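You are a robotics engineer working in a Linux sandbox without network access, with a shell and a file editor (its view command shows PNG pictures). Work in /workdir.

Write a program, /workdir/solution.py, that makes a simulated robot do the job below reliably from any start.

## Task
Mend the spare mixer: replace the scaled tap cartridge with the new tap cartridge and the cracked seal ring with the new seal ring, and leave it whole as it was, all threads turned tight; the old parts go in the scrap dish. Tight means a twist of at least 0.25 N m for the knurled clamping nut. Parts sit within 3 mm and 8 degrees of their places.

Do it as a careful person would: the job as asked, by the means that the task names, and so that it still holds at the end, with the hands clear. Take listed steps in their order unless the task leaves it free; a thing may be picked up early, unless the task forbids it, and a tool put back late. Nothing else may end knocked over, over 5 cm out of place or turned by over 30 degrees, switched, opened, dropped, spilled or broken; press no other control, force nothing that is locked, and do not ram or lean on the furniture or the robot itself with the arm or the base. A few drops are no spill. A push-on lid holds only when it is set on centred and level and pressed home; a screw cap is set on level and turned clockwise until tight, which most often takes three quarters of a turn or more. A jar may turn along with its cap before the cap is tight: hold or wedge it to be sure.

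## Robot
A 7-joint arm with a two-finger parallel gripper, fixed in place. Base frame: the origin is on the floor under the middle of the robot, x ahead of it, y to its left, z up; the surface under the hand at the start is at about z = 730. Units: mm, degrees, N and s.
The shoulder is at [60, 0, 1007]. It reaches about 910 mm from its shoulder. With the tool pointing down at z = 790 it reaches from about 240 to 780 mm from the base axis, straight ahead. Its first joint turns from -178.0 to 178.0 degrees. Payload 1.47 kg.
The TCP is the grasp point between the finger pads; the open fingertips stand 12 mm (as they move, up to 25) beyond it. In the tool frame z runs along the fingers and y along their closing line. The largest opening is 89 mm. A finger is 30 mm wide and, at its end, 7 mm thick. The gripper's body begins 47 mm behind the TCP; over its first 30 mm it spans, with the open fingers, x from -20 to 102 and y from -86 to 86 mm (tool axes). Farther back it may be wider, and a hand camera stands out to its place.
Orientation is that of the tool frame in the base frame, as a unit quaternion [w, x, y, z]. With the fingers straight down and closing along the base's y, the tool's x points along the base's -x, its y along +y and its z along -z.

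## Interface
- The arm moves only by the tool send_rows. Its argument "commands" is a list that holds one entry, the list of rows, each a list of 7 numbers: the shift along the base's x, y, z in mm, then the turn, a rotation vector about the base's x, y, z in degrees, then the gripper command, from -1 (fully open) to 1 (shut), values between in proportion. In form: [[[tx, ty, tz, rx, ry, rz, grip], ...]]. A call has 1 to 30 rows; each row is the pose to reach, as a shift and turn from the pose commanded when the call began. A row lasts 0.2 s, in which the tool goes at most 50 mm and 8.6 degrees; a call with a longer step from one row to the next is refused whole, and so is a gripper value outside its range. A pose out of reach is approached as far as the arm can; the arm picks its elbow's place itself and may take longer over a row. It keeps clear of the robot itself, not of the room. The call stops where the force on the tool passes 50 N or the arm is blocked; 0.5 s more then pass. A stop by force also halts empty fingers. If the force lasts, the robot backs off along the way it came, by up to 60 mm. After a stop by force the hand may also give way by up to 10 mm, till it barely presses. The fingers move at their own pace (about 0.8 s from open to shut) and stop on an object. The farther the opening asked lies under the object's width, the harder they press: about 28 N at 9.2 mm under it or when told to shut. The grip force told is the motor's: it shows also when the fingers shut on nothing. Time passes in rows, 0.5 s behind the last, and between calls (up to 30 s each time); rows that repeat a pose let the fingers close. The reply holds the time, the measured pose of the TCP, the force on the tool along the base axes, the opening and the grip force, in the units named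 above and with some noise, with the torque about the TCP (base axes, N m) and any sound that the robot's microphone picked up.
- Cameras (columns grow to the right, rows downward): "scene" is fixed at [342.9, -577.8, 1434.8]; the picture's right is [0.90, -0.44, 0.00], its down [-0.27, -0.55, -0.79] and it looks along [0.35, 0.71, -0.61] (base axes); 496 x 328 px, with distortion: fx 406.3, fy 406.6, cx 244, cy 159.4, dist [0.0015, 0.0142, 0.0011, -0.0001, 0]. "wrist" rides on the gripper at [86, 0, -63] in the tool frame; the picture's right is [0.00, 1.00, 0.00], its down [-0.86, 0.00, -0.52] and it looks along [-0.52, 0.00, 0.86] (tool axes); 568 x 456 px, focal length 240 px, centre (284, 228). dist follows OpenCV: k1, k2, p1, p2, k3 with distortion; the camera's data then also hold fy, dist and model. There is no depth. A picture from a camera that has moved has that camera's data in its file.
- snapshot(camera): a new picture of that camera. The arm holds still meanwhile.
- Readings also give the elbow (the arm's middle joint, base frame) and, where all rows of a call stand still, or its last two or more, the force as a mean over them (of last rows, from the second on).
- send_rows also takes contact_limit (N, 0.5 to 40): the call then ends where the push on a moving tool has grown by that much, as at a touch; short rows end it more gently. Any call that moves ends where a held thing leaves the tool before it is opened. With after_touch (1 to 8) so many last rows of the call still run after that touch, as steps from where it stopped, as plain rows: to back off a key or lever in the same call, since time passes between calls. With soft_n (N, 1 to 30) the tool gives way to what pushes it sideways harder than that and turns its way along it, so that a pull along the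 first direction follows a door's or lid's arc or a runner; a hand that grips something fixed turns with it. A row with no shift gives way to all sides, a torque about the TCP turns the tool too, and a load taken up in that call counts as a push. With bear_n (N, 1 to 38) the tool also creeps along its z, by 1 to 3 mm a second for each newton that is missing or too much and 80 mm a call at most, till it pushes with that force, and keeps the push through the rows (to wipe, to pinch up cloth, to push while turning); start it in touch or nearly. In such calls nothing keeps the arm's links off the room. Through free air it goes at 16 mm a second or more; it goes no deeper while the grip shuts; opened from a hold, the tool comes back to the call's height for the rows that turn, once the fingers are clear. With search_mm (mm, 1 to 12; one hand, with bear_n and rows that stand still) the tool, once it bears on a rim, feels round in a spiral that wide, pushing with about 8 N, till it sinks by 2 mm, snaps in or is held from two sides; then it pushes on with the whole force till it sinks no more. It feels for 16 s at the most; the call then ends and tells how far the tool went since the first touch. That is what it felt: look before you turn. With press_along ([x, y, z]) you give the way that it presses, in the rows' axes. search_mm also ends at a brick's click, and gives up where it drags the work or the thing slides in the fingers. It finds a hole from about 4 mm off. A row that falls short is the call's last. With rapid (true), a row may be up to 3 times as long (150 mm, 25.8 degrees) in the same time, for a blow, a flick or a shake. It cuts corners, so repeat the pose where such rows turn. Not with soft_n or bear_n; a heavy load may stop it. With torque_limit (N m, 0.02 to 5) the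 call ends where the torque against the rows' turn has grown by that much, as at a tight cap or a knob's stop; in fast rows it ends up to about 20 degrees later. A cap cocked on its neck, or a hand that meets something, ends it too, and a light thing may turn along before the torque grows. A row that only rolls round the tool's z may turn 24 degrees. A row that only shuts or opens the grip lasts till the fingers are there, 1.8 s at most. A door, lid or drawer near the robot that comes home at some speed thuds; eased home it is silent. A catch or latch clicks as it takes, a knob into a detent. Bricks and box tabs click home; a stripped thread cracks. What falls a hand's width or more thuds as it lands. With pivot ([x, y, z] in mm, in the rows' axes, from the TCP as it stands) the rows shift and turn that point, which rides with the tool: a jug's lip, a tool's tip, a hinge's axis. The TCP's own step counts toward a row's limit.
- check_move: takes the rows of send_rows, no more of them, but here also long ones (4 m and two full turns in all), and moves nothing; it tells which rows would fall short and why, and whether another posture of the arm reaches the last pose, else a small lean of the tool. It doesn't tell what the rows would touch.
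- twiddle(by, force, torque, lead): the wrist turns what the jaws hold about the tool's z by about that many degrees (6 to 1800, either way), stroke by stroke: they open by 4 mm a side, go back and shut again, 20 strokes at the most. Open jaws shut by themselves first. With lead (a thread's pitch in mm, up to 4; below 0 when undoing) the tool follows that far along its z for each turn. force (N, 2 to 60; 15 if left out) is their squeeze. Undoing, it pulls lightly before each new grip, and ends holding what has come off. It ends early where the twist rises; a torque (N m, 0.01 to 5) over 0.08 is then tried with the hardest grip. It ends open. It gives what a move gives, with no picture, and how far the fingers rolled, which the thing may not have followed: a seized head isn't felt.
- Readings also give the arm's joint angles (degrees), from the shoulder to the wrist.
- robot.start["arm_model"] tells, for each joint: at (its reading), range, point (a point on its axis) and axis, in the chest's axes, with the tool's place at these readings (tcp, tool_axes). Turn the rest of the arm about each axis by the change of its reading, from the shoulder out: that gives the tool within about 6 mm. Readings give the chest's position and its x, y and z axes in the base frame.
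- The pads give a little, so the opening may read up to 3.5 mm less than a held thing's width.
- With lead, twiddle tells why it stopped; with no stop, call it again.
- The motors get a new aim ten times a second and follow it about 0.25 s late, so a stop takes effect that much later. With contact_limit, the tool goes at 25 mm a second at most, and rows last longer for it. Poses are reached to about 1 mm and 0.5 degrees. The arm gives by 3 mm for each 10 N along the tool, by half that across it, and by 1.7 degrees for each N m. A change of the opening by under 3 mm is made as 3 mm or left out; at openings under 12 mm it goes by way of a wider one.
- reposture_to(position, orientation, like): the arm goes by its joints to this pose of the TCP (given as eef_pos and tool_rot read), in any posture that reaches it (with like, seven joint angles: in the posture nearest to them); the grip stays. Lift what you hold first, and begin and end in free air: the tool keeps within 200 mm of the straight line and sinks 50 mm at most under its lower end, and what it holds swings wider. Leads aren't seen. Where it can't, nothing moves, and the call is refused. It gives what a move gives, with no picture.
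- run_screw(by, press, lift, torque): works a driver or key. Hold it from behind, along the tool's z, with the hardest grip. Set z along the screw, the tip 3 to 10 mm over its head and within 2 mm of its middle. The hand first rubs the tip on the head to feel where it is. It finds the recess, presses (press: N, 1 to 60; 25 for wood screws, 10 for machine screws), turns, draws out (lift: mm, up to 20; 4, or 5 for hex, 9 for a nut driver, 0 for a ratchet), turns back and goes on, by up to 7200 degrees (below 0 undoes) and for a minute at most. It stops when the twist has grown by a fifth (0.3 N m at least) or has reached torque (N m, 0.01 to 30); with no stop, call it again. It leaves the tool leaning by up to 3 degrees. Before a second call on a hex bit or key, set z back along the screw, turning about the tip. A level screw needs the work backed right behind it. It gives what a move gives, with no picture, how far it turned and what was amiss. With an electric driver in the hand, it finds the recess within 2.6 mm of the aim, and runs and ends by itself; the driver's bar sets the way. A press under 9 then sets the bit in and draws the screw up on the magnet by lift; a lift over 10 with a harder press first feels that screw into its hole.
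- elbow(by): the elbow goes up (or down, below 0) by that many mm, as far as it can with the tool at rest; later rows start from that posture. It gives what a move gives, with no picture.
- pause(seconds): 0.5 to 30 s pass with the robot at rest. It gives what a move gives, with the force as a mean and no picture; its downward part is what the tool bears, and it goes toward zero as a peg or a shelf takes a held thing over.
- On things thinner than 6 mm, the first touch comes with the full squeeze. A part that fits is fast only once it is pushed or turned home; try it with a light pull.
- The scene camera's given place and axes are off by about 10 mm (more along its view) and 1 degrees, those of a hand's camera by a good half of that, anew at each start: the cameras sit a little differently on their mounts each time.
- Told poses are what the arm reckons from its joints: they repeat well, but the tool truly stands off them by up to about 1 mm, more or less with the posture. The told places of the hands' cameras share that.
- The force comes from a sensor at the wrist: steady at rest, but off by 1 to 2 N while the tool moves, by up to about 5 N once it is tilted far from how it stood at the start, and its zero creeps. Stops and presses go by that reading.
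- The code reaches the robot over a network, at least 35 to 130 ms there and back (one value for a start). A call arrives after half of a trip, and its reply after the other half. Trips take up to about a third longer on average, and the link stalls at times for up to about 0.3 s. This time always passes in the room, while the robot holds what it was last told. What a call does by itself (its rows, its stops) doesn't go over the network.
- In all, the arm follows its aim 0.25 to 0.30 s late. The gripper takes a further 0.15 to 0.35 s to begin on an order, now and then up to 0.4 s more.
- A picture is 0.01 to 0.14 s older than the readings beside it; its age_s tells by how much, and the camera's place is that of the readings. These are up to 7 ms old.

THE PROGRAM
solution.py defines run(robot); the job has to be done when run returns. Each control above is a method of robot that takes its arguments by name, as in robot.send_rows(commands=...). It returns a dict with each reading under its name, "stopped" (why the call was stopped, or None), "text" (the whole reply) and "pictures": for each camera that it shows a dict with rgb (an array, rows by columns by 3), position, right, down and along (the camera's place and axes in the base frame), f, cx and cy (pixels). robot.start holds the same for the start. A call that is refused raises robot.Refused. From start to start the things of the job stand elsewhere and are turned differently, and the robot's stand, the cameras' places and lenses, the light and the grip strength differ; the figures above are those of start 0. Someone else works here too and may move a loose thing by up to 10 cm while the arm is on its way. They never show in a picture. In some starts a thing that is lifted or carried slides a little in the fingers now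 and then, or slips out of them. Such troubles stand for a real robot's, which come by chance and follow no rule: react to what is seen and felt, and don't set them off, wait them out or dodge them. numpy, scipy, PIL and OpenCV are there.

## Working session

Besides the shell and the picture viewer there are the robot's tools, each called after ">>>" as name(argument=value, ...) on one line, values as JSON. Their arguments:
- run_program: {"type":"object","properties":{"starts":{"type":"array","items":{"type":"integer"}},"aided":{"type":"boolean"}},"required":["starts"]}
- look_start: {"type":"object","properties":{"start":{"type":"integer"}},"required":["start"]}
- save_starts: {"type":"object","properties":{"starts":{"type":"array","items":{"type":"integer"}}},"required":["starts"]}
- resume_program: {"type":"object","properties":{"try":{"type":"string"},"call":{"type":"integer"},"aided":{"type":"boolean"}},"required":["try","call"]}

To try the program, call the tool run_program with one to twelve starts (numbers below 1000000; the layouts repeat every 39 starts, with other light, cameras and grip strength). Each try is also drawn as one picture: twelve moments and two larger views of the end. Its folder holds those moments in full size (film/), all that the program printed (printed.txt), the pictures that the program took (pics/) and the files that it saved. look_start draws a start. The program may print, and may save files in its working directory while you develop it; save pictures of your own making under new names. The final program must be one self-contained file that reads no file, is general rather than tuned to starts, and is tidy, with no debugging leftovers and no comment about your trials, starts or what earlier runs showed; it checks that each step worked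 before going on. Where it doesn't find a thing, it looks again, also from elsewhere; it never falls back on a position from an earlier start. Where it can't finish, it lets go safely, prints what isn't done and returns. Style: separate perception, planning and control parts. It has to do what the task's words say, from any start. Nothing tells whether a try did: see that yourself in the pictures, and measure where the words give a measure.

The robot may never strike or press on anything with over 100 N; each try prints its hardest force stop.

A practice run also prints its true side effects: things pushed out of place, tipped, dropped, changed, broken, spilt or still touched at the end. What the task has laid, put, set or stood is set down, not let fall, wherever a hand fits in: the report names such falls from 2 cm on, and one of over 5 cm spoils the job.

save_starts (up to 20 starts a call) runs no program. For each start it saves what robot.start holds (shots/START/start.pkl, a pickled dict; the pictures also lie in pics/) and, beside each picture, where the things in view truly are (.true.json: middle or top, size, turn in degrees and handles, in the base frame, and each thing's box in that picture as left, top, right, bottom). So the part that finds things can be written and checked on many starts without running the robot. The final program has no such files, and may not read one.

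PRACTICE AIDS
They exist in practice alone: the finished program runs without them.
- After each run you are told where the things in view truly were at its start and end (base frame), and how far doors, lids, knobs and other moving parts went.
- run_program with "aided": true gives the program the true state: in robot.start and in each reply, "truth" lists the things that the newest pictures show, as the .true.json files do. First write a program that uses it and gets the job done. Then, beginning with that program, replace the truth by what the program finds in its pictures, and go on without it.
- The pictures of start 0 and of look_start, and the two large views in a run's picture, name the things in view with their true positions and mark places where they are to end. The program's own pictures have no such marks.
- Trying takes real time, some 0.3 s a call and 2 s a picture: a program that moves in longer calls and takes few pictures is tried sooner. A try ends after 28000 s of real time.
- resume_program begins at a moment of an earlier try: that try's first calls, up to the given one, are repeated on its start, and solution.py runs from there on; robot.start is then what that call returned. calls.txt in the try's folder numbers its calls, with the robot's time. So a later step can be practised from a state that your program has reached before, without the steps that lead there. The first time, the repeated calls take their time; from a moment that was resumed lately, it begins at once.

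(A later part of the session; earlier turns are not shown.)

```bash
cd /workdir && cat src/3_perception.py
```

```text
# =====================================================================================
# Perception
# =====================================================================================

ON_TABLE = (4, 4, 0, 0, 0, 5)
ON_AXIS = (0.7, 0.7, 3, 0.5, 0.5, 4)
HANGING = (2, 2, 0.1, 0.5, 0.5, 0)
IN_HAND = (1, 0.2, 1, 0.2, 3, 2)
LIKELY, SURE, PLAIN = 0.2, 0.25, 0.4

Sighting = namedtuple("Sighting", "pose score")


def ramp(values, low, high):
    return ((values - low) / (high - low)).clip(0, 1)


def slopes_of(image):
    smooth = cv2.GaussianBlur(image, (0, 0), 0.8)
    return [np.atleast_3d(cv2.Sobel(smooth, cv2.CV_32F, *order, scale=0.125))
            for order in ((1, 0), (0, 1))]


def bearing_of(across, down, faint):
    """The edges' direction as a doubled angle, of length one where they are far from faint."""
    peak = cv2.dilate((across ** 2 + down ** 2).sum(axis=2), np.ones((3, 3), np.uint8))
    double = np.dstack([(across ** 2 - down ** 2).sum(axis=2), 2 * (across * down).sum(axis=2)])
    return double / (peak + faint ** 2)[..., None]


def read_at(image, pixels):
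    """The picture's values at an array of pixels, interpolated."""
    flat = pixels.reshape(-1, 2)
    padded = np.zeros(((len(flat) // 1024 + 1) * 1024, 2), np.float32)
    padded[:len(flat)] = flat
    values = cv2.remap(image, padded.reshape(-1, 1024, 2), None, cv2.INTER_LINEAR)
    return values.reshape(len(padded), -1)[:len(flat)].reshape(pixels.shape[:-1] + image.shape[2:])


class View:
    """A picture with its camera's pose, prepared for finding edges and colours."""

    def __init__(self, picture, camera, hand, table_colour):
        """The hand lists the shapes, with their poses, that come along with the camera."""
        self.camera, self.hand = camera, hand
        self.focal, self.centre = picture["f"], np.array([picture["cx"], picture["cy"]])
        rgb = np.asarray(picture["rgb"]).astype(np.float32)
        self.size = np.array(rgb.shape[1::-1])
        scaled = rgb / np.float32(table_colour * np.median(rgb.mean(axis=2)) / table_colour.mean())
        red, green, blue = cv2.split(scaled)
        self.slopes = slopes_of(cv2.merge([(red + green + blue) / 3, 0.9 * (blue - red),
                                           0.9 * (green - (red + blue) / 2)]))
        energy = sum(slope ** 2 for slope in self.slopes).sum(axis=2)
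        self.faint = 3.0 * float(np.sqrt(np.percentile(energy, 30)))
        red, green, blue = cv2.split(np.log(cv2.GaussianBlur(scaled, (0, 0), 0.7) + 0.07))
        self.light, self.blueness, self.redness = (red + green + blue) / 3, blue - red, red - green
        self.fields = {}

    @property
    def eye(self):
        return self.camera[:3, 3]

    def project(self, points):
        local = (points - self.eye) @ self.camera[:3, :3]
        return self.centre + self.focal * local[..., :2] / np.maximum(local[..., 2:], 1.0)

    def shows(self, points, margin=4):
        pixels = self.project(points)
        ahead = (points - self.eye) @ self.camera[:3, 2] > 20
        return ahead & ((pixels > margin) & (pixels < self.size - 1 - margin)).all(axis=-1)

    def on_plane(self, pixels, z):
        """The points at this height that the pixels show."""
        rays = np.c_[(pixels - self.centre) / self.focal, np.ones(len(pixels))] @ self.camera[:3, :3].T
        return self.eye + rays * (z - self.eye[2]) / np.minimum(rays[:, 2:], -1e-3)

    def pixel_size(self, point):
        return np.linalg.norm(point - self.eye) / self.focal

    def paint(self, colour):
        """How much each pixel looks like this colour, from 0 to 1; shadows do not count."""
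        if colour not in self.fields:
            self.fields[colour] = self.measure(colour)
        return self.fields[colour]

    def measure(self, colour):
        if colour == "blue":
            return ramp(self.blueness, 0.3, 0.6)
        if colour == "red":
            return ramp(self.redness, 0.4, 0.75)
        if colour == "brass":
            return ramp(-self.blueness, 0.25, 0.55) * (1 - self.paint("red"))
        if colour == "grey":
            return ramp(cv2.GaussianBlur(self.blueness, (0, 0), 1.0), 0.05, 0.13)
        if colour == "dark":
            surround = cv2.morphologyEx(self.light, cv2.MORPH_CLOSE, np.ones((25, 25), np.uint8))
            return ramp(surround - self.light, 0.2, 0.7) * (1 - self.paint("blue"))
        if colour == "plain":
            return np.maximum(self.paint("grey"), self.paint("dark")) * (1 - self.paint("blue"))
        tint = [cv2.GaussianBlur(part, (0, 0), 2.0) for part in (self.blueness, self.redness)]
        return 1 - ramp(np.hypot(*tint), 0.06, 0.11)

    def spots(self, colour, z, others):
        """The points at this height that show the colour, but for those behind the others."""
        points = self.on_plane(2 * np.argwhere(self.paint(colour)[::2, ::2] > 0.5)[:, ::-1], z)
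        points = points[np.hypot(points[:, 0], points[:, 1]) < 1200]
        return points[~hidden_by([*self.hand, *others], points, self.eye)]

    def outline(self, shape, pose, others, spacing=3.0):
        """A shape's edge points in this picture (in the shape's frame) and their normals."""
        step = spacing * self.pixel_size(pose[:3, 3])
        nearby = [other for other in self.hand if other[0] is not shape]
        points, tangents = visible_edges(shape, pose, self.eye, step, [*nearby, *others])
        shown = self.shows(apply(pose, points))
        points, tangents = points[shown], tangents[shown]
        along = unit(self.project(apply(pose, points + 0.2 * tangents))
                     - self.project(apply(pose, points)))
        return points, along[:, ::-1] * (1, -1)

    def agreement(self, pixels, normals, blur):
        """How well the picture's edges run as the given ones do, from -1 to 1 for each pixel."""
        if blur not in self.fields:
            field = bearing_of(*self.slopes, self.faint)
            self.fields[blur] = cv2.GaussianBlur(field, (0, 0), blur).astype(np.float32)
        double = np.c_[normals[:, 0] ** 2 - normals[:, 1] ** 2, 2 * normals[:, 0] * normals[:, 1]]
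        return (read_at(self.fields[blur], pixels) * double).sum(axis=-1)

    def nearest_edges(self, pixels, normals, reach):
        """How far along each normal the likeliest edge lies, and how sure that edge is."""
        offsets = np.arange(-reach - 0.5, reach + 0.51, 0.5)
        spots = pixels[:, None] + offsets[:, None] * normals[:, None]
        side = normals[:, None, ::-1] * (1, -1)
        slope = sum(read_at(part, spots + aside * side) * normals[:, None, axis, None]
                    for axis, part in enumerate(self.slopes) for aside in (-1.0, 0.0, 1.0))
        strength = np.linalg.norm(slope, axis=2) / 3
        before, here, after = strength[:, :-2], strength[:, 1:-1], strength[:, 2:]
        merit = np.sqrt(here) * np.exp(-0.5 * (offsets[1:-1] / reach) ** 2)
        merit *= (here >= before) & (here > after)
        best = np.arange(len(pixels)), merit.argmax(axis=1)
        before, here, after = before[best], here[best], after[best]
        fine = 0.25 * (after - before) / np.maximum(2 * here - before - after, 1e-9)
        sure = here ** 2 / (here ** 2 + self.faint ** 2) * (merit[best] > 0)
        return offsets[1:-1][best[1]] + fine.clip(-0.5, 0.5), sure


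class Camera:
    """The hand's camera: makes views of its pictures and learns how it sits on the hand."""

    def __init__(self, picture, tool):
        """It starts from a picture in which the table lies under the hand."""
        told = shift(np.asarray(picture["position"]))
        axes = np.column_stack([picture[axis] for axis in ("right", "down", "along")])
        told[:3, :3] = Rotation.from_matrix(axes).as_matrix()
        self.mount = inverse(tool) @ told
        rgb = np.asarray(picture["rgb"])
        rows, columns = rgb.shape[:2]
        patch = rgb[rows // 4:rows // 2, columns // 3:2 * columns // 3]
        self.table_colour = np.median(cv2.blur(patch.astype(np.float32), (5, 5)), axis=(0, 1))

    def view(self, picture, tool, opening, load=()):
        hand = [(blind_shape(opening), tool),
                *((thing.shape, tool @ hold) for thing, hold in load)]
        return View(picture, tool @ self.mount, hand, self.table_colour)

    def calibrate(self, shape, guess, views):
        """Fit a fixed shape and the camera's mount at once, and give the shape's pose."""
        pose, correction = fit(shape, guess, views, (8, 8, 0, 0, 0, 4), (), guess, (8, 8, 8, 1, 1, 1))
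        self.mount = self.mount @ correction
        return pose


def grid(reach, step):
    """Level shifts that cover a square."""
    steps = spread_over(-reach, reach, step)
    return np.array([(x, y, 0.0) for x in steps for y in steps])


def best_slide(view, pixels, normals, reach):
    """The shift of an outline, within so many pixels, that lays it best on the picture's edges."""
    slides = grid(reach, 1.0)[:, :2]
    score = view.agreement(pixels + slides[:, None], normals, 1.2).mean(axis=1)
    return slides[(score * (1 - 0.15 * (slides ** 2).sum(axis=1) / reach ** 2)).argmax()]


def nudged(pose, change):
    return pose @ shift(change[:3]) @ turn(change[3:])


def fit(shape, guess, views, spread, others, frame, mount=None):
    """Lay a shape's edges on the pictures, and give its pose and a correction of the cameras.

    Spread is how far the guess may be off along and about the axes of the frame.  With such a
    spread for the mount, the views' cameras are corrected as well.
    """
    prior = 1.0 / np.maximum(np.r_[spread, np.zeros(6) if mount is None else mount], 1e-5) ** 2
    cameras = [view.camera for view in views]
    state, pose = np.zeros(12), guess
    for stage, reach in enumerate((4.0, 3.0, 2.5, 2.0, 1.5)):
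        sliding = mount is not None and stage == 0
        matches = []
        for view in views:
            points, normals = view.outline(shape, pose, others)
            if len(points) >= 6:
                pixels = view.project(apply(pose, points))
                pixels += best_slide(view, pixels, normals, 16) if sliding else 0
                offsets, sure = view.nearest_edges(pixels, normals, reach)
                matches.append((view, points, normals, (pixels * normals).sum(axis=1) + offsets, sure))
        if not matches:
            break
        for width in (30.0, 4.0, 2.0) if sliding else (0.6 * reach,) * 3:
            rows, misses, weights = (np.concatenate(part) for part in zip(
                *(linearise(nudged(frame, state[:6]), pose, *match) for match in matches)))
            weights = weights / (1 + (misses / width) ** 2) ** 2
            normal = rows.T @ (rows * weights[:, None])
            state -= np.linalg.solve(normal + np.diag(prior), rows.T @ (weights * misses) + prior * state)
            pose = nudged(frame, state[:6]) @ inverse(frame) @ guess
            if mount is not None:
                for view, camera in zip(views, cameras):
                    view.camera = nudged(camera, state[6:])
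    return pose, nudged(np.eye(4), state[6:])


def linearise(frame, pose, view, points, normals, targets, sure):
    """How far the edge points miss their edges, and how that changes with shape and camera."""
    world = apply(pose, points)
    local = apply(inverse(view.camera), world)
    pull = np.c_[normals, -(normals * local[:, :2]).sum(axis=1) / local[:, 2]] * view.focal / local[:, 2:]
    framed = pull @ view.camera[:3, :3].T @ frame[:3, :3]
    rows = np.c_[framed, np.radians(np.cross(apply(inverse(frame), world), framed)),
                 -pull, -np.radians(np.cross(local, pull))]
    return rows, (view.project(world) * normals).sum(axis=1) - targets, sure


def filling(thing, pose, views, others, shifts=np.zeros((1, 3))):
    """How much of the thing's face shows its colour, for each of the shifts."""
    total, count = np.full(len(shifts), 0.5), 1
    for view in views if len(thing.face) else ():
        points = apply(pose, thing.face)
        points = points[view.shows(points) & ~hidden_by([(thing.shape, pose), *view.hand, *others], points, view.eye)]
        total += read_at(view.paint(thing.colour), view.project(points + shifts[:, None])).sum(axis=1)
        count += len(points)
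    return total / count


def likeness(thing, pose, views, others, shifts=np.zeros((1, 3)), blur=0.5, spacing=3.0):
    """How well the pictures show the thing at this pose, for each of the shifts: 1 at best."""
    total, count = np.zeros(len(shifts)), 0
    for view in views:
        points, normals = view.outline(thing.shape, pose, others, spacing)
        pixels = view.project(apply(pose, points) + shifts[:, None])
        total += view.agreement(pixels, normals, blur).sum(axis=1)
        count += len(points)
    return total / (count + 50 / spacing) * ramp(filling(thing, pose, views, others, shifts), 0.1, 0.5)


def fitted_poses(thing, guesses, shifts, spread, views, others, axes=np.eye(4)):
    """Slide each guess to where it is likeliest and fit the best few; give their likenesses and poses."""
    slid, fitted = [], []
    for guess in guesses:
        scores = likeness(thing, guess, views, others, shifts, 1.2, max(4.0, thing.radius / 20))
        slid.append(Sighting(shift(shifts[scores.argmax()]) @ guess, scores.max()))
    for guess, _ in sorted(slid, key=lambda seen: -seen.score)[:5]:
        frame = shift(apply(guess, thing.centre) - axes[:3, 3]) @ axes
        pose, _ = fit(thing.shape, guess, views, spread, others, frame)
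        fitted.append(Sighting(pose, likeness(thing, pose, views, others)[0]))
    return fitted


def best_of(sightings):
    return max(sightings, key=lambda seen: seen.score, default=Sighting(None, -1.0))


def pose_on_table(thing, guesses, reach, views, world):
    """The best sighting of a thing that lies within this reach of one of the guesses."""
    size = min((view.pixel_size(guess[:3, 3]) for view in views for guess in guesses), default=1.0)
    shifts = grid(reach, max(1.5 * size, reach / 20))
    return best_of(seen for seen in fitted_poses(thing, guesses, shifts, ON_TABLE, views, world.around(thing))
                   if thing is world.card or world.has_room(thing, seen.pose))


def patches(points, size):
    """The middles of the largest clusters among points on the table."""
    cell = 5.0
    edges = np.arange(-1200, 1201, cell)
    counts = np.histogram2d(points[:, 0], points[:, 1], (edges, edges))[0]
    density = cv2.GaussianBlur(counts, (0, 0), 0.6 * size / cell)
    peaks = np.argwhere((density == cv2.dilate(density, np.ones((5, 5), np.uint8))) & (density > 0.01))
    peaks = peaks[np.argsort(-density[tuple(peaks.T)])][:8]
    return [np.r_[edges[peak] + cell / 2, TABLE] for peak in peaks]


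def search_table(thing, views, world):
    """Look for a thing wherever the pictures show its colour; give its pose and likeness."""
    others = world.around(thing)
    spots = np.vstack([view.spots(thing.colour, TABLE + min(thing.centre[2], 25), others) for view in views])
    size = min(thing.radius, 55)
    poses = [upright(*place[:2], TABLE if thing is world.dish else world.floor_at(place), yaw)
             for place in patches(spots[world.within_table(spots) > 10], size) for yaw in thing.yaws]
    return pose_on_table(thing, poses, size, views, world)


def locate(thing, views, world):
    """The pose of a loose thing: where it is thought to be, or else anywhere; None if it does not show."""
    near = best_of([])
    if thing.pose is not None:
        guesses = [thing.pose @ turn(0, 0, yaw) for yaw in thing.yaws if abs(wrap(yaw)) <= 45]
        near = pose_on_table(thing, guesses, 8, views, world)
    far = near if near.score >= PLAIN else search_table(thing, views, world)
    if far.score >= max(SURE, near.score + 0.08):
        return far.pose
    return near.pose if near.score >= LIKELY else None


def held_pose(part, tool, hold, view, others):
    """A sighting of a held part: as it was taken, unless it has plainly slid in the fingers."""
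    guesses = [tool @ turned_about(hold, (0, 0, 15), (0, tilt, 0)) for tilt in range(-30, 31, 5)]
    shifts = grid(12, 0.8)[:, (0, 2, 1)] @ tool[:3, :3].T
    slid = best_of(fitted_poses(part, guesses, shifts, IN_HAND, [view], others, tool))
    kept = likeness(part, tool @ hold, [view], others, grid(0.7, 0.7) @ view.camera[:3, :3].T).max()
    return slid if slid.score > max(SURE, kept + 0.12) else Sighting(tool @ hold, kept)


def search_card(views, world):
    """Look for the card, which faces the robot from somewhere behind the mixer."""
    mixer = world.mixer.pose[:3, 3]
    ahead = upright(*mixer, heading(mixer))
    poses = [ahead @ upright(130, aside, 0, yaw) for aside in (-200, 0, 200) for yaw in range(-45, 46, 4)]
    return pose_on_table(world.card, poses, 110, views, world)


def table_rim(views):
    """The table's outline, as the lines of the hull round what is seen of it."""
    corners = []
    for view in views:
        bare = cv2.erode((view.paint("table") > 0.5).astype(np.uint8), np.ones((5, 5), np.uint8))
        outlines = cv2.findContours(bare, cv2.RETR_EXTERNAL, cv2.CHAIN_APPROX_NONE)[0]
        if outlines:
            corners.append(view.on_plane(max(outlines, key=cv2.contourArea)[:, 0], TABLE)[:, :2])
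    return ConvexHull(np.vstack(corners)).equations


def rib_sighting(pose, view, others):
    """The pale rib on a blue cartridge, about where this pose has it; None if the view does not face it."""
    rib, sightings = heading(-pose[:3, 1]), []
    for yaw in range(-15, 16, 3) if abs(wrap(rib - heading(view.eye - pose[:3, 3]))) < 47 else ():
        points = np.array([pose[:3, 3] + radius * level(rib + yaw + aside) + UP * z
                           for aside, radius in ((-20, 17.3), (0, 19.0), (20, 17.3)) for z in (29, 32, 35, 37)])
        if not view.shows(points).all() or hidden_by([*view.hand, *others], points, view.eye).any():
            return None
        one, middle, other = read_at(view.blueness, view.project(points)).reshape(3, -1).mean(axis=1)
        sightings.append(Sighting(pose @ turn(0, 0, yaw), min(one, other) - middle))
    return best_of(sightings) if sightings else None


def bare_neck(mixer, views):
    """How much of the mixer's brass neck shows where the ring belongs, from 0 to 1."""
    shares = []
    for view in views:
        towards = heading(view.eye - mixer.pose[:3, 3])
        points = np.array([mixer.pose[:3, 3] + 20 * level(towards + aside) + UP * z
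                           for aside in range(-40, 41, 10) for z in (105, 107, 109)])
        points = points[view.shows(points) & ~hidden_by(view.hand, points, view.eye)]
        shares.append(read_at(view.paint("brass"), view.project(points)))
    return float(np.mean(np.concatenate(shares)))


def is_hooked(ring, cartridge):
    """Whether the ring is caught somewhere up the cartridge."""
    if ring.pose is None:
        return False
    middle = apply(inverse(cartridge.pose), ring.middle)
    return np.hypot(*middle[:2]) < 15 and middle[2] > 22


def hanging_pose(cartridge, direction, tilt):
    """A ring that is hooked over a cartridge's shoulder and hangs down in this direction."""
    offset, height = np.interp(tilt, (0, 31), (8, 4)), np.interp(tilt, (0, 15, 35), (42, 38, 30))
    return (shift(cartridge[:3, 3]) @ turn(0, 0, direction) @ shift(offset, 0, height)
            @ turn(0, tilt, 0) @ shift(0, 0, -4))


def ring_on(cartridge, ring, lowest, views, others):
    """The best sighting of a ring on a cartridge: hanging, or flat and so far over its underside."""
    guesses = [hanging_pose(cartridge, direction, tilt)
               for direction in range(0, 360, 15) for tilt in (3, 18, 33)]
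    guesses += [shift(cartridge[:3, 3] + UP * z) for z in (lowest, 26) if z < 20 or lowest]
    return best_of(fitted_poses(ring, guesses, grid(2, 1), HANGING, views, others))
```

```bash
cd /workdir && cat src/4_planning.py src/5_control.py
```

```text
# =====================================================================================
# Planning
# =====================================================================================

DOWN = np.diag([-1.0, 1.0, -1.0, 1.0])
SHOULDER_AT = np.array([60.0, 0.0, 1007.0])
UPPER_ARM, FOREARM, FOREARM_CRANK, WRIST_OFFSET, TOOL_LENGTH = 297.7, 351.2, 12.7, 76.0, 247.0
ROOMY = 15.0
CRUISE_HEIGHT = 80.0

Posture = namedtuple("Posture", "wrist stretch bend roll")


def posture(tool):
    """How the arm stands at a tool pose with its elbow up: the wrist's place, bend and roll."""
    along = tool[:3, 2]
    flange = tool[:3, 3] - TOOL_LENGTH * along - SHOULDER_AT
    outward = forearm = level(heading(flange))
    for _ in range(6):
        aside = unit(forearm - along * (forearm @ along))
        wrist = flange - WRIST_OFFSET * aside
        stretch = float(np.linalg.norm(wrist))
        cosine = (FOREARM ** 2 + stretch ** 2 - UPPER_ARM ** 2) / (2 * FOREARM * stretch)
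        slope = np.arcsin(wrist[2] / stretch) - np.arccos(min(cosine, 1.0)) - np.radians(FOREARM_CRANK)
        forearm = level(heading(wrist)) * np.cos(slope) + UP * np.sin(slope)
    bend = np.degrees(np.arccos(np.clip(forearm @ along, -1, 1))) if aside @ outward > 0 else 0.0
    return Posture(wrist + SHOULDER_AT, stretch, bend, heading((aside @ tool[:3, 0], -aside @ tool[:3, 1])))


def reachable(tool, slack=0.0):
    """Whether the arm takes this pose well inside its limits; slack 1 uses up the margins."""
    arm = posture(tool)
    return (200 < arm.stretch < 638 + 7 * slack and arm.bend > 22 - 10 * slack
            and abs(arm.roll) < 150 + 30 * slack)


def pulled_in(tool):
    """The pose moved towards the robot as far as its reach needs."""
    for _ in range(60):
        if posture(tool).stretch < 637:
            break
        tool = shift(-5 * level(heading(tool[:3, 3] - SHOULDER_AT))) @ tool
    return tool


def lean_and_yaw(tool):
    """A tool's turn as a lean (a level rotation vector) after a yaw from pointing straight down."""
    along = tool[:3, 2]
    lean = unit(np.cross(along, UP)) * np.degrees(np.arccos(np.clip(-along[2], -1, 1)))
    return lean, heading(-(turn(-lean) @ tool)[:3, 0])


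def lean_of(tool):
    return 180 - tilt_of(tool)


def line(start, end, roll=None, step=25.0, turning=8.0):
    """The poses of a straight move; given the wrist's roll, it turns the way that the wrist can."""
    (lean, yaw), (last_lean, last_yaw) = lean_and_yaw(start), lean_and_yaw(end)
    swing = wrap(heading(end[:3, 3] - SHOULDER_AT) - heading(start[:3, 3] - SHOULDER_AT))
    natural = 0.0 if roll is None else roll - posture(end).roll + swing
    twist = natural + wrap(last_yaw - yaw - natural)
    count = max(apart(start, end) / step, (abs(twist) + np.linalg.norm(last_lean - lean)) / turning, 1)
    return [shift(start[:3, 3] + share * (end - start)[:3, 3]) @ turn(lean + share * (last_lean - lean))
            @ turn(0, 0, yaw + share * twist) @ DOWN
            for share in np.linspace(0, 1, int(np.ceil(count)) + 1)[1:]]


def hand_points(opening, load=()):
    """Points all over the hand and its load, each a thing with its pose in the hand."""
    return np.vstack([skin_of(finger_shape(opening), 8), skin_of(palm_shape(opening) + camera_shape(), 15),
                      *(apply(hold, thing.skin) for thing, hold in load)])


def clearance(tools, hand, things):
    """For each tool pose, the room between the things and the hand or the wrist."""
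    points = np.vstack([apply(tool, hand) for tool in tools])
    wrists = np.array([posture(tool).wrist for tool in tools])
    return np.minimum(gaps(points, things, 25).reshape(len(tools), -1).min(axis=1),
                      gaps(wrists, things, 90) - 65)


def lowest(tool, hand):
    return float(apply(tool, hand)[:, 2].min())


def raised(tool, z):
    return pulled_in(shift(0, 0, max(z - tool[2, 3], 0)) @ tool)


def way_out(tool, hand, things):
    """The pose, near this one, from which the hand can go straight up; None if it is shut in."""
    need = min(ROOMY, clearance([tool], hand, things)[0]) - 2
    shifts = [0 * UP, -50 * tool[:3, 2], -100 * tool[:3, 2] if lean_of(tool) > 5 else 0 * UP,
              *(3 * UP + reach * level(angle) for reach in (20, 50, 100) for angle in range(0, 360, 30))]
    best = None, min(need, 2.0)
    for vector in shifts:
        free = shift(vector) @ tool
        path = line(tool, free, step=10) + line(free, raised(free, TABLE + 260), step=15)
        room = clearance(path, hand, things).min()
        if room > best[1] and reachable(free, 1.0):
            if room >= need:
                return free
            best = free, room
    return best[0]


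def route(start, roll, goal, hand, things):
    """The legs of a move that keeps clear of the things: straight if short, else up and over."""
    ends = clearance([start, goal], hand, things)
    direct = line(start, goal, roll, 10)
    if (np.linalg.norm((goal - start)[:2, 3]) < 30 and all(reachable(tool, 1.0) for tool in direct)
            and clearance(direct, hand, things).min() >= min(ROOMY, *ends) - 2
            and min(lowest(tool, hand) for tool in direct) > min(lowest(start, hand), lowest(goal, hand)) - 1):
        return [line(start, goal, roll)]
    out, back = way_out(start, hand, things), way_out(goal, hand, things)
    if out is not None and back is not None:
        for z in np.arange(min(out[2, 3], back[2, 3]), TABLE + 450, 20):
            high, far = raised(out, z), raised(back, z)
            cruise = [high] + line(high, far, roll, 15)
            if (min(lowest(tool, hand) for tool in cruise) >= TABLE + CRUISE_HEIGHT
                    and all(reachable(tool, 1.0) for tool in cruise[1:])
                    and clearance(cruise, hand, things).min() >= ROOMY - 2):
                legs = [(start, out, None), (out, high, None), (high, far, roll), (far, back, None),
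                        (back, goal, None)]
                return [line(*leg) for leg in legs if not np.allclose(leg[0], leg[1], atol=1e-3)]
    raise Trouble("there is no free way for the hand")


def high_lookout(bearing, roll):
    """A pose close to the robot and high over the table, with the wrist at this roll."""
    return shift(380 * level(bearing) + UP * (TABLE + 370)) @ turn(0, 0, bearing - roll - 180) @ DOWN


def low_lookout(tool, hand, things):
    """The pose on the way out from this one where the hand is just above all loose things."""
    out = way_out(tool, hand, things)
    if out is None:
        raise Trouble("there is no free way for the hand")
    return raised(out, out[2, 3] + TABLE + CRUISE_HEIGHT - lowest(out, hand))


def over_stack(tool, load, world):
    """The pose straight over this one at which the load is clear of the mixer."""
    top = max(thing.points[:, 2].max() for thing in world.stack())
    return shift(0, 0, max(0.0, top + 16 - min(lowest(tool @ hold, thing.skin) for thing, hold in load))) @ tool


def hunting_grounds(thing, world):
    """Where to look for a missing thing: places, each with a distance and bearings to look from."""
    mixer = world.mixer.pose[:3, 3]
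    if thing.last_place is not None:
        for bearing in (-70, 70):
            yield np.r_[thing.last_place[:2], TABLE + 20], 250, (bearing,)
    places = mixer + grid(400, 200)
    reach = np.linalg.norm((places - SHOULDER_AT)[:, :2], axis=1)
    places = places[(reach > 300) & (reach < 760) & (world.within_table(places) > 90)]
    for place in sorted(places, key=lambda place: np.linalg.norm(place - mixer)):
        yield place, 280, (-80, 80)


def viewpoint(points, distance, mount, hand, things, cost):
    """The tool pose with the least cost from which the camera sees the points, about so far off."""
    target, options = points.mean(axis=0), []
    others = [(thing.shape, thing.pose) for thing in things]
    for yaw in range(0, 360, 15):
        tool = turn(0, 0, yaw) @ DOWN
        tool = pulled_in(shift(target - apply(tool @ mount, (0, 0, distance))) @ tool)
        for _ in range(12):
            if clearance([tool], hand, things)[0] >= ROOMY:
                break
            tool = raised(tool, tool[2, 3] + 20)
        camera = tool @ mount
        local = apply(inverse(camera), points)
        seen = (np.abs(local[:, :2]) < local[:, 2:] * (1.05, 0.85)).all(axis=1)
        seen &= ~hidden_by([(blind_shape(89), tool), *others], points, camera[:3, 3])
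        if reachable(tool):
            options.append((cost(tool, camera[:3, 3] - target) + 300 * (1 - seen.mean()), yaw, tool))
    if not options:
        raise Trouble("there is no place to look from")
    return min(options)[2]


def hand_on(grip, spin, pitch=0.0):
    """The tool's pose in the frame of a part that it holds."""
    pinch, inset = (grip.tips, 0.0) if pitch == 0 else (grip.pinch, min(grip.pinch - 2.5, 9.0))
    return (turn(0, 0, spin) @ shift(0, grip.aside, pinch) @ turn(0, pitch, 0) @ DOWN
            @ shift(0, 0, inset - fingertip(grip.width)))


def unspun(holding, part):
    """The tool's pose in the frame of a part; a round part's frame is turned to the hand."""
    return turn(0, 0, 90 - heading(holding[:3, 1])) @ holding if part.round else holding


def hold_of(part, grip, tool):
    """The part's pose in the hand once the fingers have drawn it to their middle."""
    hold = inverse(unspun(inverse(part.pose) @ tool, part))
    return shift(0, -grip.aside - apply(hold, (0, 0, grip.pinch))[1], 0) @ hold


def kept_off_floor(tool, grip, floor):
    """The pose moved so that a leaning finger's lower corner stays off the floor."""
    fingers = skin_of(finger_shape(grip.width), 30)
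    if lowest(tool, fingers) < floor + grip.floor:
        tool = tool @ shift(np.sign(tool[2, 0]) * min(13.0, lean_of(tool) / 3), 0, 0)
    return shift(0, 0, max(0.0, floor + grip.floor - lowest(tool, fingers))) @ tool


def backed_off(tool, part, grip):
    """The pose along the tool's axis at which the fingertips are clear of the part."""
    nearest = apply(inverse(tool), part.points)[:, 2].min()
    return tool @ shift(0, 0, min(0.0, nearest - fingertip(grip.opening) - 14))


def strain(tool, room):
    """A cost for a tool pose: little room, lean, and a wrist rolled far."""
    return 2 * max(0.0, 14 - room) + 0.4 * lean_of(tool) + (posture(tool).roll / 60) ** 2


def grasps(part, grip, pitches, world):
    """The tool poses that can take the part as it lies, each with its cost, best first."""
    fixed = world.on_mixer(part)
    floor = world.floor_at(part.middle)
    things = world.known(*world.stack()) if fixed else world.known(part)
    hand, options = hand_points(grip.opening), []
    for spin, pitch in itertools.product(grip.spins, pitches):
        ideal = part.pose @ hand_on(grip, spin, pitch)
        tool = kept_off_floor(ideal, grip, floor)
        entry = backed_off(tool, part, grip)
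        if (lean_of(tool) < 66 and tool[2, 3] - ideal[2, 3] < 8 and lowest(tool, hand) > floor - 1
                and reachable(tool) and reachable(entry, 0.5)):
            room = room_for(line(entry, tool, step=20) + [entry], hand, things, world)
            if room > 4:
                options.append((strain(tool, room), tool))
    return sorted(options, key=lambda option: option[0])


def room_for(tools, hand, things, world):
    """The least clearance at these poses, where the dish's floor counts as a floor."""
    lift = shift(0, 0, 0 if world.within_dish(tools[0][:3, 3]) < -20 else 6)
    return clearance([lift @ tool for tool in tools], hand, things).min()


def transfer(part, goals, world):
    """The best way to take the part and bring it to one of the goals, which come with their costs.

    Gives the grip and the tool pose that takes it, or None.
    """
    best, fitting = (np.inf, None), any(pose[2, 3] > TABLE + 80 for _, pose in goals)
    for rank, grip in enumerate(part.grips):
        for cost, tool in grasps(part, grip, grip.fitting if fitting else grip.moving, world)[:30]:
            cost += 15 * rank
            if cost < best[0]:
                holding = unspun(inverse(part.pose) @ tool, part)
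                extra, goal = best_goal(part, grip, holding, goals, world, best[0] - cost)
                if goal is not None:
                    best = cost + extra - 1, (grip, tool)
    return best[1]


def best_goal(part, grip, holding, goals, world, limit=np.inf):
    """Of the goals, the one that is best reached with the tool so posed in the part's frame."""
    hand, best, tried = hand_points(grip.opening), (limit, None), 0
    for cost, goal in goals:
        tool = goal @ holding
        if cost >= best[0] or tried > 40:
            break
        if (cost + strain(tool, ROOMY) < best[0] and reachable(tool) and reachable(shift(0, 0, 45) @ tool, 0.5)
                and lowest(tool, hand) > world.floor_at(goal[:3, 3]) - 1):
            tried += 1
            things = world.known(part, *(world.stack() if goal[2, 3] > TABLE + 80 else ()))
            room = room_for([tool, tool @ shift(0, 0, -30)], hand, things, world)
            if room > 4 and cost + strain(tool, room) < best[0]:
                best = cost + strain(tool, room), goal
    return best


def free_spots(part, world, rest=np.eye(4)):
    """Poses for the part on the open table, each with its cost, best first."""
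    mixer = world.mixer.pose[:3, 3]
    places = mixer + grid(400, 25)
    reach = np.linalg.norm((places - SHOULDER_AT)[:, :2], axis=1)
    things = world.known(part)
    room = np.minimum(gaps(places + 20 * UP, things, 120), gaps(places + 100 * UP, things, 120))
    costs = 0.1 * np.linalg.norm(places - mixer, axis=1) + 0.4 * (100 - room).clip(0)
    usable = np.flatnonzero((reach > 330) & (reach < 660) & (room > 65) & (world.within_table(places) > 90))
    options = []
    for index in usable[np.argsort(costs[usable])][:25]:
        for yaw in range(0, 360, 30):
            pose = upright(*places[index], yaw) @ rest
            options.append((costs[index] + 0.5 * (70 - gaps(apply(pose, part.skin[::5]), things, 70).min()), pose))
    return sorted(options, key=lambda option: option[0])


def dish_spots(part, world, rest=np.eye(4)):
    """Poses for the part in the dish, each with its cost, best first."""
    options, things = [], world.known(part, world.dish)
    for x, y, yaw in itertools.product(range(-45, 46, 15), range(-24, 25, 12), range(0, 360, 30)):
        pose = world.dish.pose @ upright(x, y, DISH_FLOOR, yaw) @ rest
        points = apply(pose, part.skin[::3])
        inside, room = world.within_dish(points).min(), gaps(points, things, 60).min()
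        if inside > 6 and room > 5:
            options.append((0.4 * (40 - min(inside, 40)) + 0.3 * (60 - room), pose))
    return sorted(options, key=lambda option: option[0])


def turned_round(pose):
    """A round part's goal in all its turns."""
    return [(0.0, pose @ turn(0, 0, yaw)) for yaw in range(0, 360, 15)]


def levelling(ring, cartridge, bottom, things, margin):
    """How to take a hanging ring from outside, level it and lower it round its cartridge.

    Gives the cost and the tool's poses: to come in, to take it, and on the way down to the height
    of its underside at the bottom; or None if that leaves less room than the margin.
    """
    ring = ring @ turn(180, 0, 0) @ shift(0, 0, -8) if ring[2, 2] < 0 else ring
    middle, tilt, axis = apply(ring, (0, 0, 4)), tilt_of(ring), cartridge[:3, 3]
    direction = heading(ring[:3, 2]) if tilt > 10 else heading(middle - axis)
    squared = turn(unit(np.cross(UP, ring[:3, 2])) * tilt) @ turn(0, 0, direction)
    clear = max(middle[2] + 2.5, axis[2] + SHOULDER + 6) if tilt > 10 or middle[2] > axis[2] + SHOULDER else middle[2] + 3
    flat = turn(0, 0, direction)
    stations = [shift(middle) @ squared, shift(middle + 2.5 * UP) @ squared, shift(*middle[:2], clear) @ flat,
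                shift(*axis[:2], clear) @ flat, shift(*axis[:2], bottom + 4) @ flat]
    hand, options = hand_points(ROUND_GRIP.opening), []
    ways = [(spin, 1) for spin in (within(15) if tilt > 10 else ALL_ROUND)]
    for spin, pitch in ways + list(itertools.product((0, 180), (0, 0.5))):
        holding = (turn(0, -pitch * tilt, 0) @ turn(0, 0, spin) @ DOWN
                   @ shift(0, 0, 4 - fingertip(ROUND_GRIP.width)))
        tools = [station @ holding for station in stations]
        tools.insert(0, tools[0] @ shift(0, 0, -45))
        if all(reachable(tool, 1 - margin / 6) for tool in tools):
            room = clearance(tools[:-1] + [shift(0, 0, 10) @ tools[-1]], hand, things).min()
            if room > margin:
                options.append((strain(tools[1], room) + strain(tools[-1], room) + 3 * pitch
                                + 6 * (tilt > 10 and spin % 180 > 0), len(options), tools))
    return (min(options)[0], min(options)[2]) if options else None


def unhooking_spots(cartridge, rider, world):
    """Where to stand a cartridge so that the ring that rides on it can be led down; best first."""
    options, things = [], world.known()
    for extra, spots in ((0, dish_spots(cartridge, world)[:120]), (80, free_spots(cartridge, world)[:48])):
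        for cost, pose in spots:
            plans = list(itertools.takewhile(bool, (
                levelling(pose @ turn(0, 0, swing) @ rider, pose, pose[2, 3] + 1, things, 6) for swing in (-12, 12))))
            if len(plans) == 2:
                options.append((extra + cost + max(plan[0] for plan in plans), pose))
    return sorted(options, key=lambda option: option[0])


def hooking_spots(cartridge, world):
    """Where on a fitted cartridge's shoulder a ring can be laid by its wall; best first.

    The ring lies to one side, which leaves room for the finger that is inside it.
    """
    options, things = [], world.known(cartridge, world.new_ring)
    for side in (0, 90, 180):
        pose = cartridge.pose @ turn(0, 0, side - 90) @ shift(0, 7.3, SHOULDER)
        plan = levelling(hanging_pose(cartridge.pose, heading(pose[:3, 1]), 32), cartridge.pose,
                         world.seat(world.new_ring)[2, 3], things, 6)
        if plan:
            options.append((plan[0], pose))
    return sorted(options, key=lambda option: option[0])


# =====================================================================================
# Control
# =====================================================================================

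class Lost(Trouble):
    """The part left the fingers."""


class Arm:
    """The arm and its gripper, moved by poses.  The aim is the pose that was last commanded."""

    ROWS = 30
    WIDEST = 89.0

    def __init__(self, robot):
        self.robot = robot
        self.note(robot.start)
        self.aim, self.grip = self.tool, -1.0

    def note(self, reply):
        self.tool = shift(np.array(reply["eef_pos"], float))
        self.tool[:3, :3] = Rotation.from_quat(np.roll(reply["tool_rot"], -1)).as_matrix()
        self.width, self.joints = reply["width"], reply["joint angles"]
        self.force = np.array(reply["contact_force"], float)
        self.text, self.stopped = reply["text"], reply["stopped"] or ""

    @property
    def roll(self):
        return self.joints[6]

    def is_at(self, pose, near=1.1):
        return apart(self.tool, pose) < near and np.linalg.norm(turn_between(self.tool, pose)) < near

    def picture(self):
        return self.robot.snapshot(camera="wrist")["pictures"]["wrist"]

    def send(self, rows, **options):
        """Run rows of a shift and a turn, and tell whether they ran to their end."""
        rows = np.array(rows, float)
        self.note(self.robot.send_rows(commands=[[[*row, self.grip] for row in rows.tolist()]], **options))
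        whole = not (self.stopped or "out of reach" in self.text or "bear_n" in options)
        if whole:
            self.aim = shift(self.aim[:3, 3] + rows[-1, :3]) @ turn(rows[-1, 3:]) @ shift(-self.aim[:3, 3]) @ self.aim
        elif "row's line" in self.stopped and np.abs(rows[:, 3:]).max() < 0.01:
            along = unit(rows[-1, :3])
            self.aim = shift(along * (along @ (self.tool - self.aim)[:3, 3])) @ self.aim
        else:
            self.aim = self.tool
        if "left the tool" in self.stopped:
            raise Lost("the part slipped out of the fingers")
        return whole

    def move(self, poses, **options):
        """Go through the poses, and tell whether the last was reached without a stop."""
        while poses:
            rows = [np.r_[(pose - self.aim)[:3, 3], turn_between(self.aim, pose)] for pose in poses[:self.ROWS]]
            rows = list(itertools.takewhile(lambda row: np.linalg.norm(row[3:]) < 160, rows))
            if not self.send(rows, **options):
                return False
            poses = poses[len(rows):]
        return True

    def follow(self, legs):
        """Go along legs through free air, slowing down at their ends."""
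        whole = self.move([pose for leg in legs for pose in leg + 2 * leg[-1:]])
        if "force" in self.stopped or "blocked" in self.stopped:
            raise Trouble("the hand met something on its way")
        if not self.is_at(self.aim):
            self.aim = self.tool
        return whole

    def feel(self, goal, limit, step=1.5):
        """Go straight to the goal but stop at a touch, and tell whether the way was free."""
        return self.move(line(self.aim, goal, step=step), contact_limit=limit)

    def lift(self, height, step=5.0):
        return self.move(line(self.aim, shift(0, 0, height) @ self.aim, step=step))

    def open(self, width):
        grip = float(np.clip(1 - 2 * width / self.WIDEST, -1, 1))
        if grip != self.grip:
            self.grip = grip
            self.send(np.zeros((2, 6)))

    def shut(self):
        self.open(0)

    def spin(self, angle, rise=0.0, step=20.0, **options):
        """Roll an upright tool, anticlockwise from above, and tell whether it went all the way."""
        shares = np.linspace(0, 1, min(self.ROWS, int(abs(angle) / step) + 1) + 1)[1:]
        return self.send([(0, 0, share * rise, 0, 0, share * angle) for share in shares], **options)

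    def search(self, force, width):
        """Bear down on a rim and feel round for the hole."""
        self.send(np.zeros((3, 6)), bear_n=force, search_mm=width, press_along=[0, 0, -1])

    def raise_elbow(self):
        if abs(self.joints[2]) > 25:
            self.note(self.robot.elbow(by=200))
            self.aim = self.aim if self.is_at(self.aim) else self.tool
```

```bash
cd /workdir && cat src/6_skills.py
```

```text
# =====================================================================================
# Skills
# =====================================================================================

class Fitter:
    """Looks, takes, carries and puts, and keeps the world up to date as it goes."""

    def __init__(self, robot):
        self.arm, self.world = Arm(robot), World()
        self.first_picture = robot.start["pictures"]["wrist"]
        self.camera = Camera(self.first_picture, self.arm.tool)
        self.load, self.grip = {}, None

    # ----- moving and looking -----

    def hand(self):
        return hand_points(self.arm.width, self.load.items())

    def go(self, goal):
        """Bring the hand to a pose in free air."""
        for _ in range(4):
            if self.arm.is_at(goal):
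                return
            if self.arm.tool[2, 3] > TABLE + 130 and apart(self.arm.tool, goal) > 60:
                self.arm.raise_elbow()
            self.arm.follow(route(self.arm.aim, self.arm.roll, goal, self.hand(), self.world.known()))
            self.check_grip()
        if not self.arm.is_at(goal, 2.5):
            raise Trouble("the arm does not get where it should")

    def look(self):
        return self.camera.view(self.arm.picture(), self.arm.tool, self.arm.width, self.load.items())

    def look_at(self, points, distance, bearing=None):
        """Take a picture of the points; the bearing is the camera's, seen from them."""
        def cost(tool, towards):
            aside = 0.0 if bearing is None else abs(wrap(heading(towards) - bearing))
            return aside + 0.1 * abs(posture(tool).roll - self.arm.roll) + 0.1 * np.linalg.norm(towards)
        self.go(viewpoint(points, distance, self.camera.mount, self.hand(), self.world.known(), cost))
        return self.look()

    def look_round(self, place, distance, bearings):
        """Pictures of a place from bearings that are counted from its far side."""
        bearings = sorted(bearings, reverse=self.arm.roll < 0)
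        return [self.look_at(place[None], distance, heading(place - SHOULDER_AT) + bearing)
                for bearing in bearings]

    def survey(self):
        """Find the mixer from high up, then from close by, and then all that stands round it."""
        world, arm = self.world, self.arm
        views = [self.camera.view(self.first_picture, arm.tool, arm.width)] if self.first_picture else []
        self.first_picture, middle = None, heading(arm.tool[:3, 3]) / 2
        for bearing in (middle, middle - 30, middle + 30):
            for roll in np.sign(arm.roll) * np.array((125, -125)):
                arm.follow([line(arm.aim, high_lookout(bearing, roll), arm.roll)])
                views.append(self.look())
            world.rim = table_rim(views)
            pose, score = search_table(world.whole, views, world)
            if score >= 0.15:
                break
        else:
            raise Trouble("the mixer is nowhere to be seen")
        world.assembled_at(self.camera.calibrate(world.whole.shape, pose, views))
        world.card.pose, score = search_card(views, world)
        close = self.look_round(apply(world.mixer.pose, (30, 0, 100)), 230, (-135, -50, 50, 135))
        world.assembled_at(self.camera.calibrate(world.whole.shape, world.mixer.pose, views + close))
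        if likeness(world.whole, world.mixer.pose, close, [])[0] < LIKELY:
            raise Trouble("the mixer does not look as it should")
        world.card.pose, score = search_card(views, world)
        world.rim = table_rim(views + close)
        for thing in (world.dish, world.new_cartridge, world.new_ring):
            self.find(thing, close)

    def sighted(self, thing, views):
        """Update a loose thing's pose from the pictures, and tell whether they show it."""
        pose = locate(thing, views, self.world)
        if pose is not None:
            self.world.place(thing, pose)
        return pose is not None

    def find(self, thing, views=()):
        """Find a loose thing: in the pictures at hand, where it was last, and then all over the table."""
        if views and self.sighted(thing, views):
            return
        for place, distance, bearings in hunting_grounds(thing, self.world):
            if self.sighted(thing, self.look_round(place, distance, bearings)):
                return
        raise Trouble(f"the {thing.name} is nowhere to be seen")

    def find_rib(self, cartridge):
        """Look at a standing cartridge's four sides, one after the other, until its rib shows."""
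        sides, looks, bearing = {}, [0] * 4, None
        for _ in range(8):
            view, before = self.look_at(cartridge.points[::20], 170, bearing), cartridge.pose
            self.find(cartridge, [view])
            if apart(before, cartridge.pose) > 8:
                sides, looks = {}, [0] * 4
            poses = [cartridge.pose @ turn(0, 0, 90 * side) for side in range(4)]
            for side, pose in enumerate(poses):
                seen = rib_sighting(pose, view, self.world.around(cartridge))
                if seen is not None:
                    sides[side] = seen
            side = max(range(4), key=lambda side: sides[side].score if side in sides else 0.2 - 0.03 * looks[side])
            others_bare = sum(seen.score < 0.15 for other, seen in sides.items() if other != side) == 3
            if side in sides and sides[side].score > (0.3 if looks[side] else 0.6) or others_bare and looks[side]:
                cartridge.pose = shift(cartridge.pose[:3, 3]) @ turn(0, 0, heading(
                    (sides[side].pose if side in sides else poses[side])[:3, 0]))
                return
            bearing, looks[side] = heading(-poses[side][:3, 1]), looks[side] + 1
        raise Trouble("the new cartridge's rib does not show")

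    def find_hooked(self, ring, cartridge):
        """See how a ring sits on a standing cartridge, and tell whether it is there."""
        world, views, ring.pose = self.world, [], None
        lowest_rest = ring.seat - cartridge.seat if world.on_mixer(cartridge) else 0
        for bearings in ((-70, 70), (0,), (140,)):
            views += self.look_round(apply(cartridge.pose, (0, 0, 35)), 160, bearings)
            pose, score = ring_on(cartridge.pose, ring, lowest_rest, views, world.around())
            if score >= SURE:
                if lowest_rest and apart(pose, world.seat(ring)) < 4 and bare_neck(world.mixer, views) > 0.5:
                    return False
                world.place(ring, pose)
                return True
        return False

    # ----- taking -----

    def check_grip(self):
        if self.load and self.arm.width < max(self.grip.width - 5, 1.5):
            raise Lost("the fingers are empty")

    def grasp(self, part, grip, tool):
        """Close the fingers on a part that is known to be where the tool pose expects it."""
        entry = backed_off(tool, part, grip)
        self.arm.open(grip.opening)
        self.go(entry)
        self.arm.feel(tool, 5, 3.0)
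        if self.arm.is_at(tool, 2.5):
            self.arm.shut()
            if abs(self.arm.width - grip.width) < 3.5:
                self.load, self.grip, part.pose = {part: hold_of(part, grip, self.arm.tool)}, grip, None
                return
            self.arm.open(grip.opening)
        self.arm.feel(entry, 10, 4.0)
        raise Trouble(f"the fingers did not get hold of the {part.name}")

    def take(self, part, goals, identify=None):
        """Pick a loose part up so that it can go to one of the goals; tell whether there is such a way."""
        for _ in range(4):
            plan = transfer(part, goals, self.world)
            if plan is None:
                return False
            (grip, tool), planned = plan, part.pose
            self.arm.open(grip.opening)
            self.go(low_lookout(backed_off(tool, part, grip), self.hand(), self.world.known()))
            self.find(part, [self.look()])
            if apart(planned, part.pose) < 6:
                if identify:
                    part.pose = shift((part.pose - planned)[:3, 3]) @ planned
                tool = shift((part.pose - planned)[:3, 3]) @ tool if part.round else part.pose @ inverse(planned) @ tool
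                self.grasp(part, grip, tool)
                self.lift_clear()
                return True
            if identify:
                identify(part)
        raise Trouble(f"the {part.name} does not stay in its place")

    def lift_clear(self):
        """Raise what is held out of whatever it stood in."""
        clear = shift(0, 0, 12) @ self.arm.aim
        if np.linalg.norm((clear - self.world.mixer.pose)[:2, 3]) < 45:
            clear = over_stack(clear, self.load.items(), self.world)
        self.arm.move(line(self.arm.aim, clear, step=6.0))
        self.check_grip()

    def check_hold(self, view):
        """See whether the part has slid in the fingers."""
        part, hold = next(iter(self.load.items()))
        seen = held_pose(part, self.arm.tool, hold, view, self.world.around())
        slide = inverse(self.arm.tool) @ seen.pose @ inverse(hold)
        self.load = {thing: slide @ pose for thing, pose in self.load.items()}

    # ----- putting -----

    def tool_for(self, goal):
        """The tool pose that has the held part at the goal."""
        return goal @ inverse(next(iter(self.load.values())))

    def choose_goal(self, goals):
        part, hold = next(iter(self.load.items()))
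        goal = best_goal(part, self.grip, inverse(hold), goals, self.world)[1]
        if goal is None:
            raise Trouble(f"there is no place to reach with the {part.name}")
        return goal

    def release(self, opening=None):
        """Let go of what is held and draw the hand back."""
        tool, load, self.load = self.arm.tool, self.load, {}
        for thing, hold in load.items():
            self.world.place(thing, tool @ hold)
        self.arm.open(opening or self.grip.opening)
        self.arm.feel(backed_off(self.arm.aim, next(iter(load)), self.grip), 10, 4.0)

    def put(self, goals, into_dish=False):
        """Set the held part down at the best of the goals that the function gives."""
        part, world = next(iter(self.load)), self.world
        for _ in range(4):
            goal = self.choose_goal(goals())
            self.go(low_lookout(shift(0, 0, 30) @ self.tool_for(goal), self.hand(), world.known()))
            view, dish = self.look(), world.dish.pose
            self.check_hold(view)
            if into_dish:
                self.find(world.dish, [view])
                if apart(dish, world.dish.pose) > 5:
                    continue
            tool = self.tool_for(goal)
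            self.go(shift(0, 0, 30) @ tool)
            self.arm.feel(shift(0, 0, 8) @ tool, 4, 3.0)
            self.arm.feel(shift(0, 0, -6) @ tool, 3, 1.0)
            if self.arm.tool[2, 3] < tool[2, 3] + 6:
                self.release()
                world.place(part, goal)
                return
            self.lift_clear()
            self.review()
        raise Trouble(f"the {part.name} can't be set down")

    def park(self):
        """Set the held part down on the open table and see that it stands there."""
        part = next(iter(self.load))
        self.put(lambda: free_spots(part, self.world))
        self.find(part, [self.look()])

    def review(self):
        """Look anew at all that lies loose."""
        views = self.look_round(apply(self.world.mixer.pose, (30, 0, 100)), 230, (-135, -50, 50, 135))
        for thing in self.world.loose():
            self.sighted(thing, views)

    def bring_over(self, goals):
        """Carry the held part over its goal on the mixer; give the tool pose that has it there."""
        goal = self.choose_goal(goals)
        self.go(over_stack(self.tool_for(goal), self.load.items(), self.world))
        self.check_hold(self.look())
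        tool = self.tool_for(goal)
        self.go(over_stack(tool, self.load.items(), self.world))
        return tool

    def lower_onto(self, tool, slack, force, width):
        """Lower the held part to within the slack of its place, feeling for the way where it sticks."""
        def short():
            return self.arm.tool[2, 3] - tool[2, 3] > slack
        for _ in range(3):
            self.arm.feel(shift(0, 0, tool[2, 3] - 3 - self.arm.aim[2, 3]) @ self.arm.aim, 4)
            if not short():
                return True
            self.arm.search(force, width)
        return not short()

    def level_ring(self, ring, cartridge, bottom):
        """Take a hooked ring from outside and lead it down round its cartridge."""
        plan = levelling(ring.pose, cartridge.pose, bottom, self.world.known(ring, cartridge), 1)
        if plan is None:
            raise Trouble(f"the hand can't get at the {ring.name}")
        entry, tool, *way, last = plan[1]
        self.grasp(ring, ROUND_GRIP, tool)
        for station in way:
            self.arm.move(line(self.arm.aim, station, step=3.0, turning=4.0))
        return last
```

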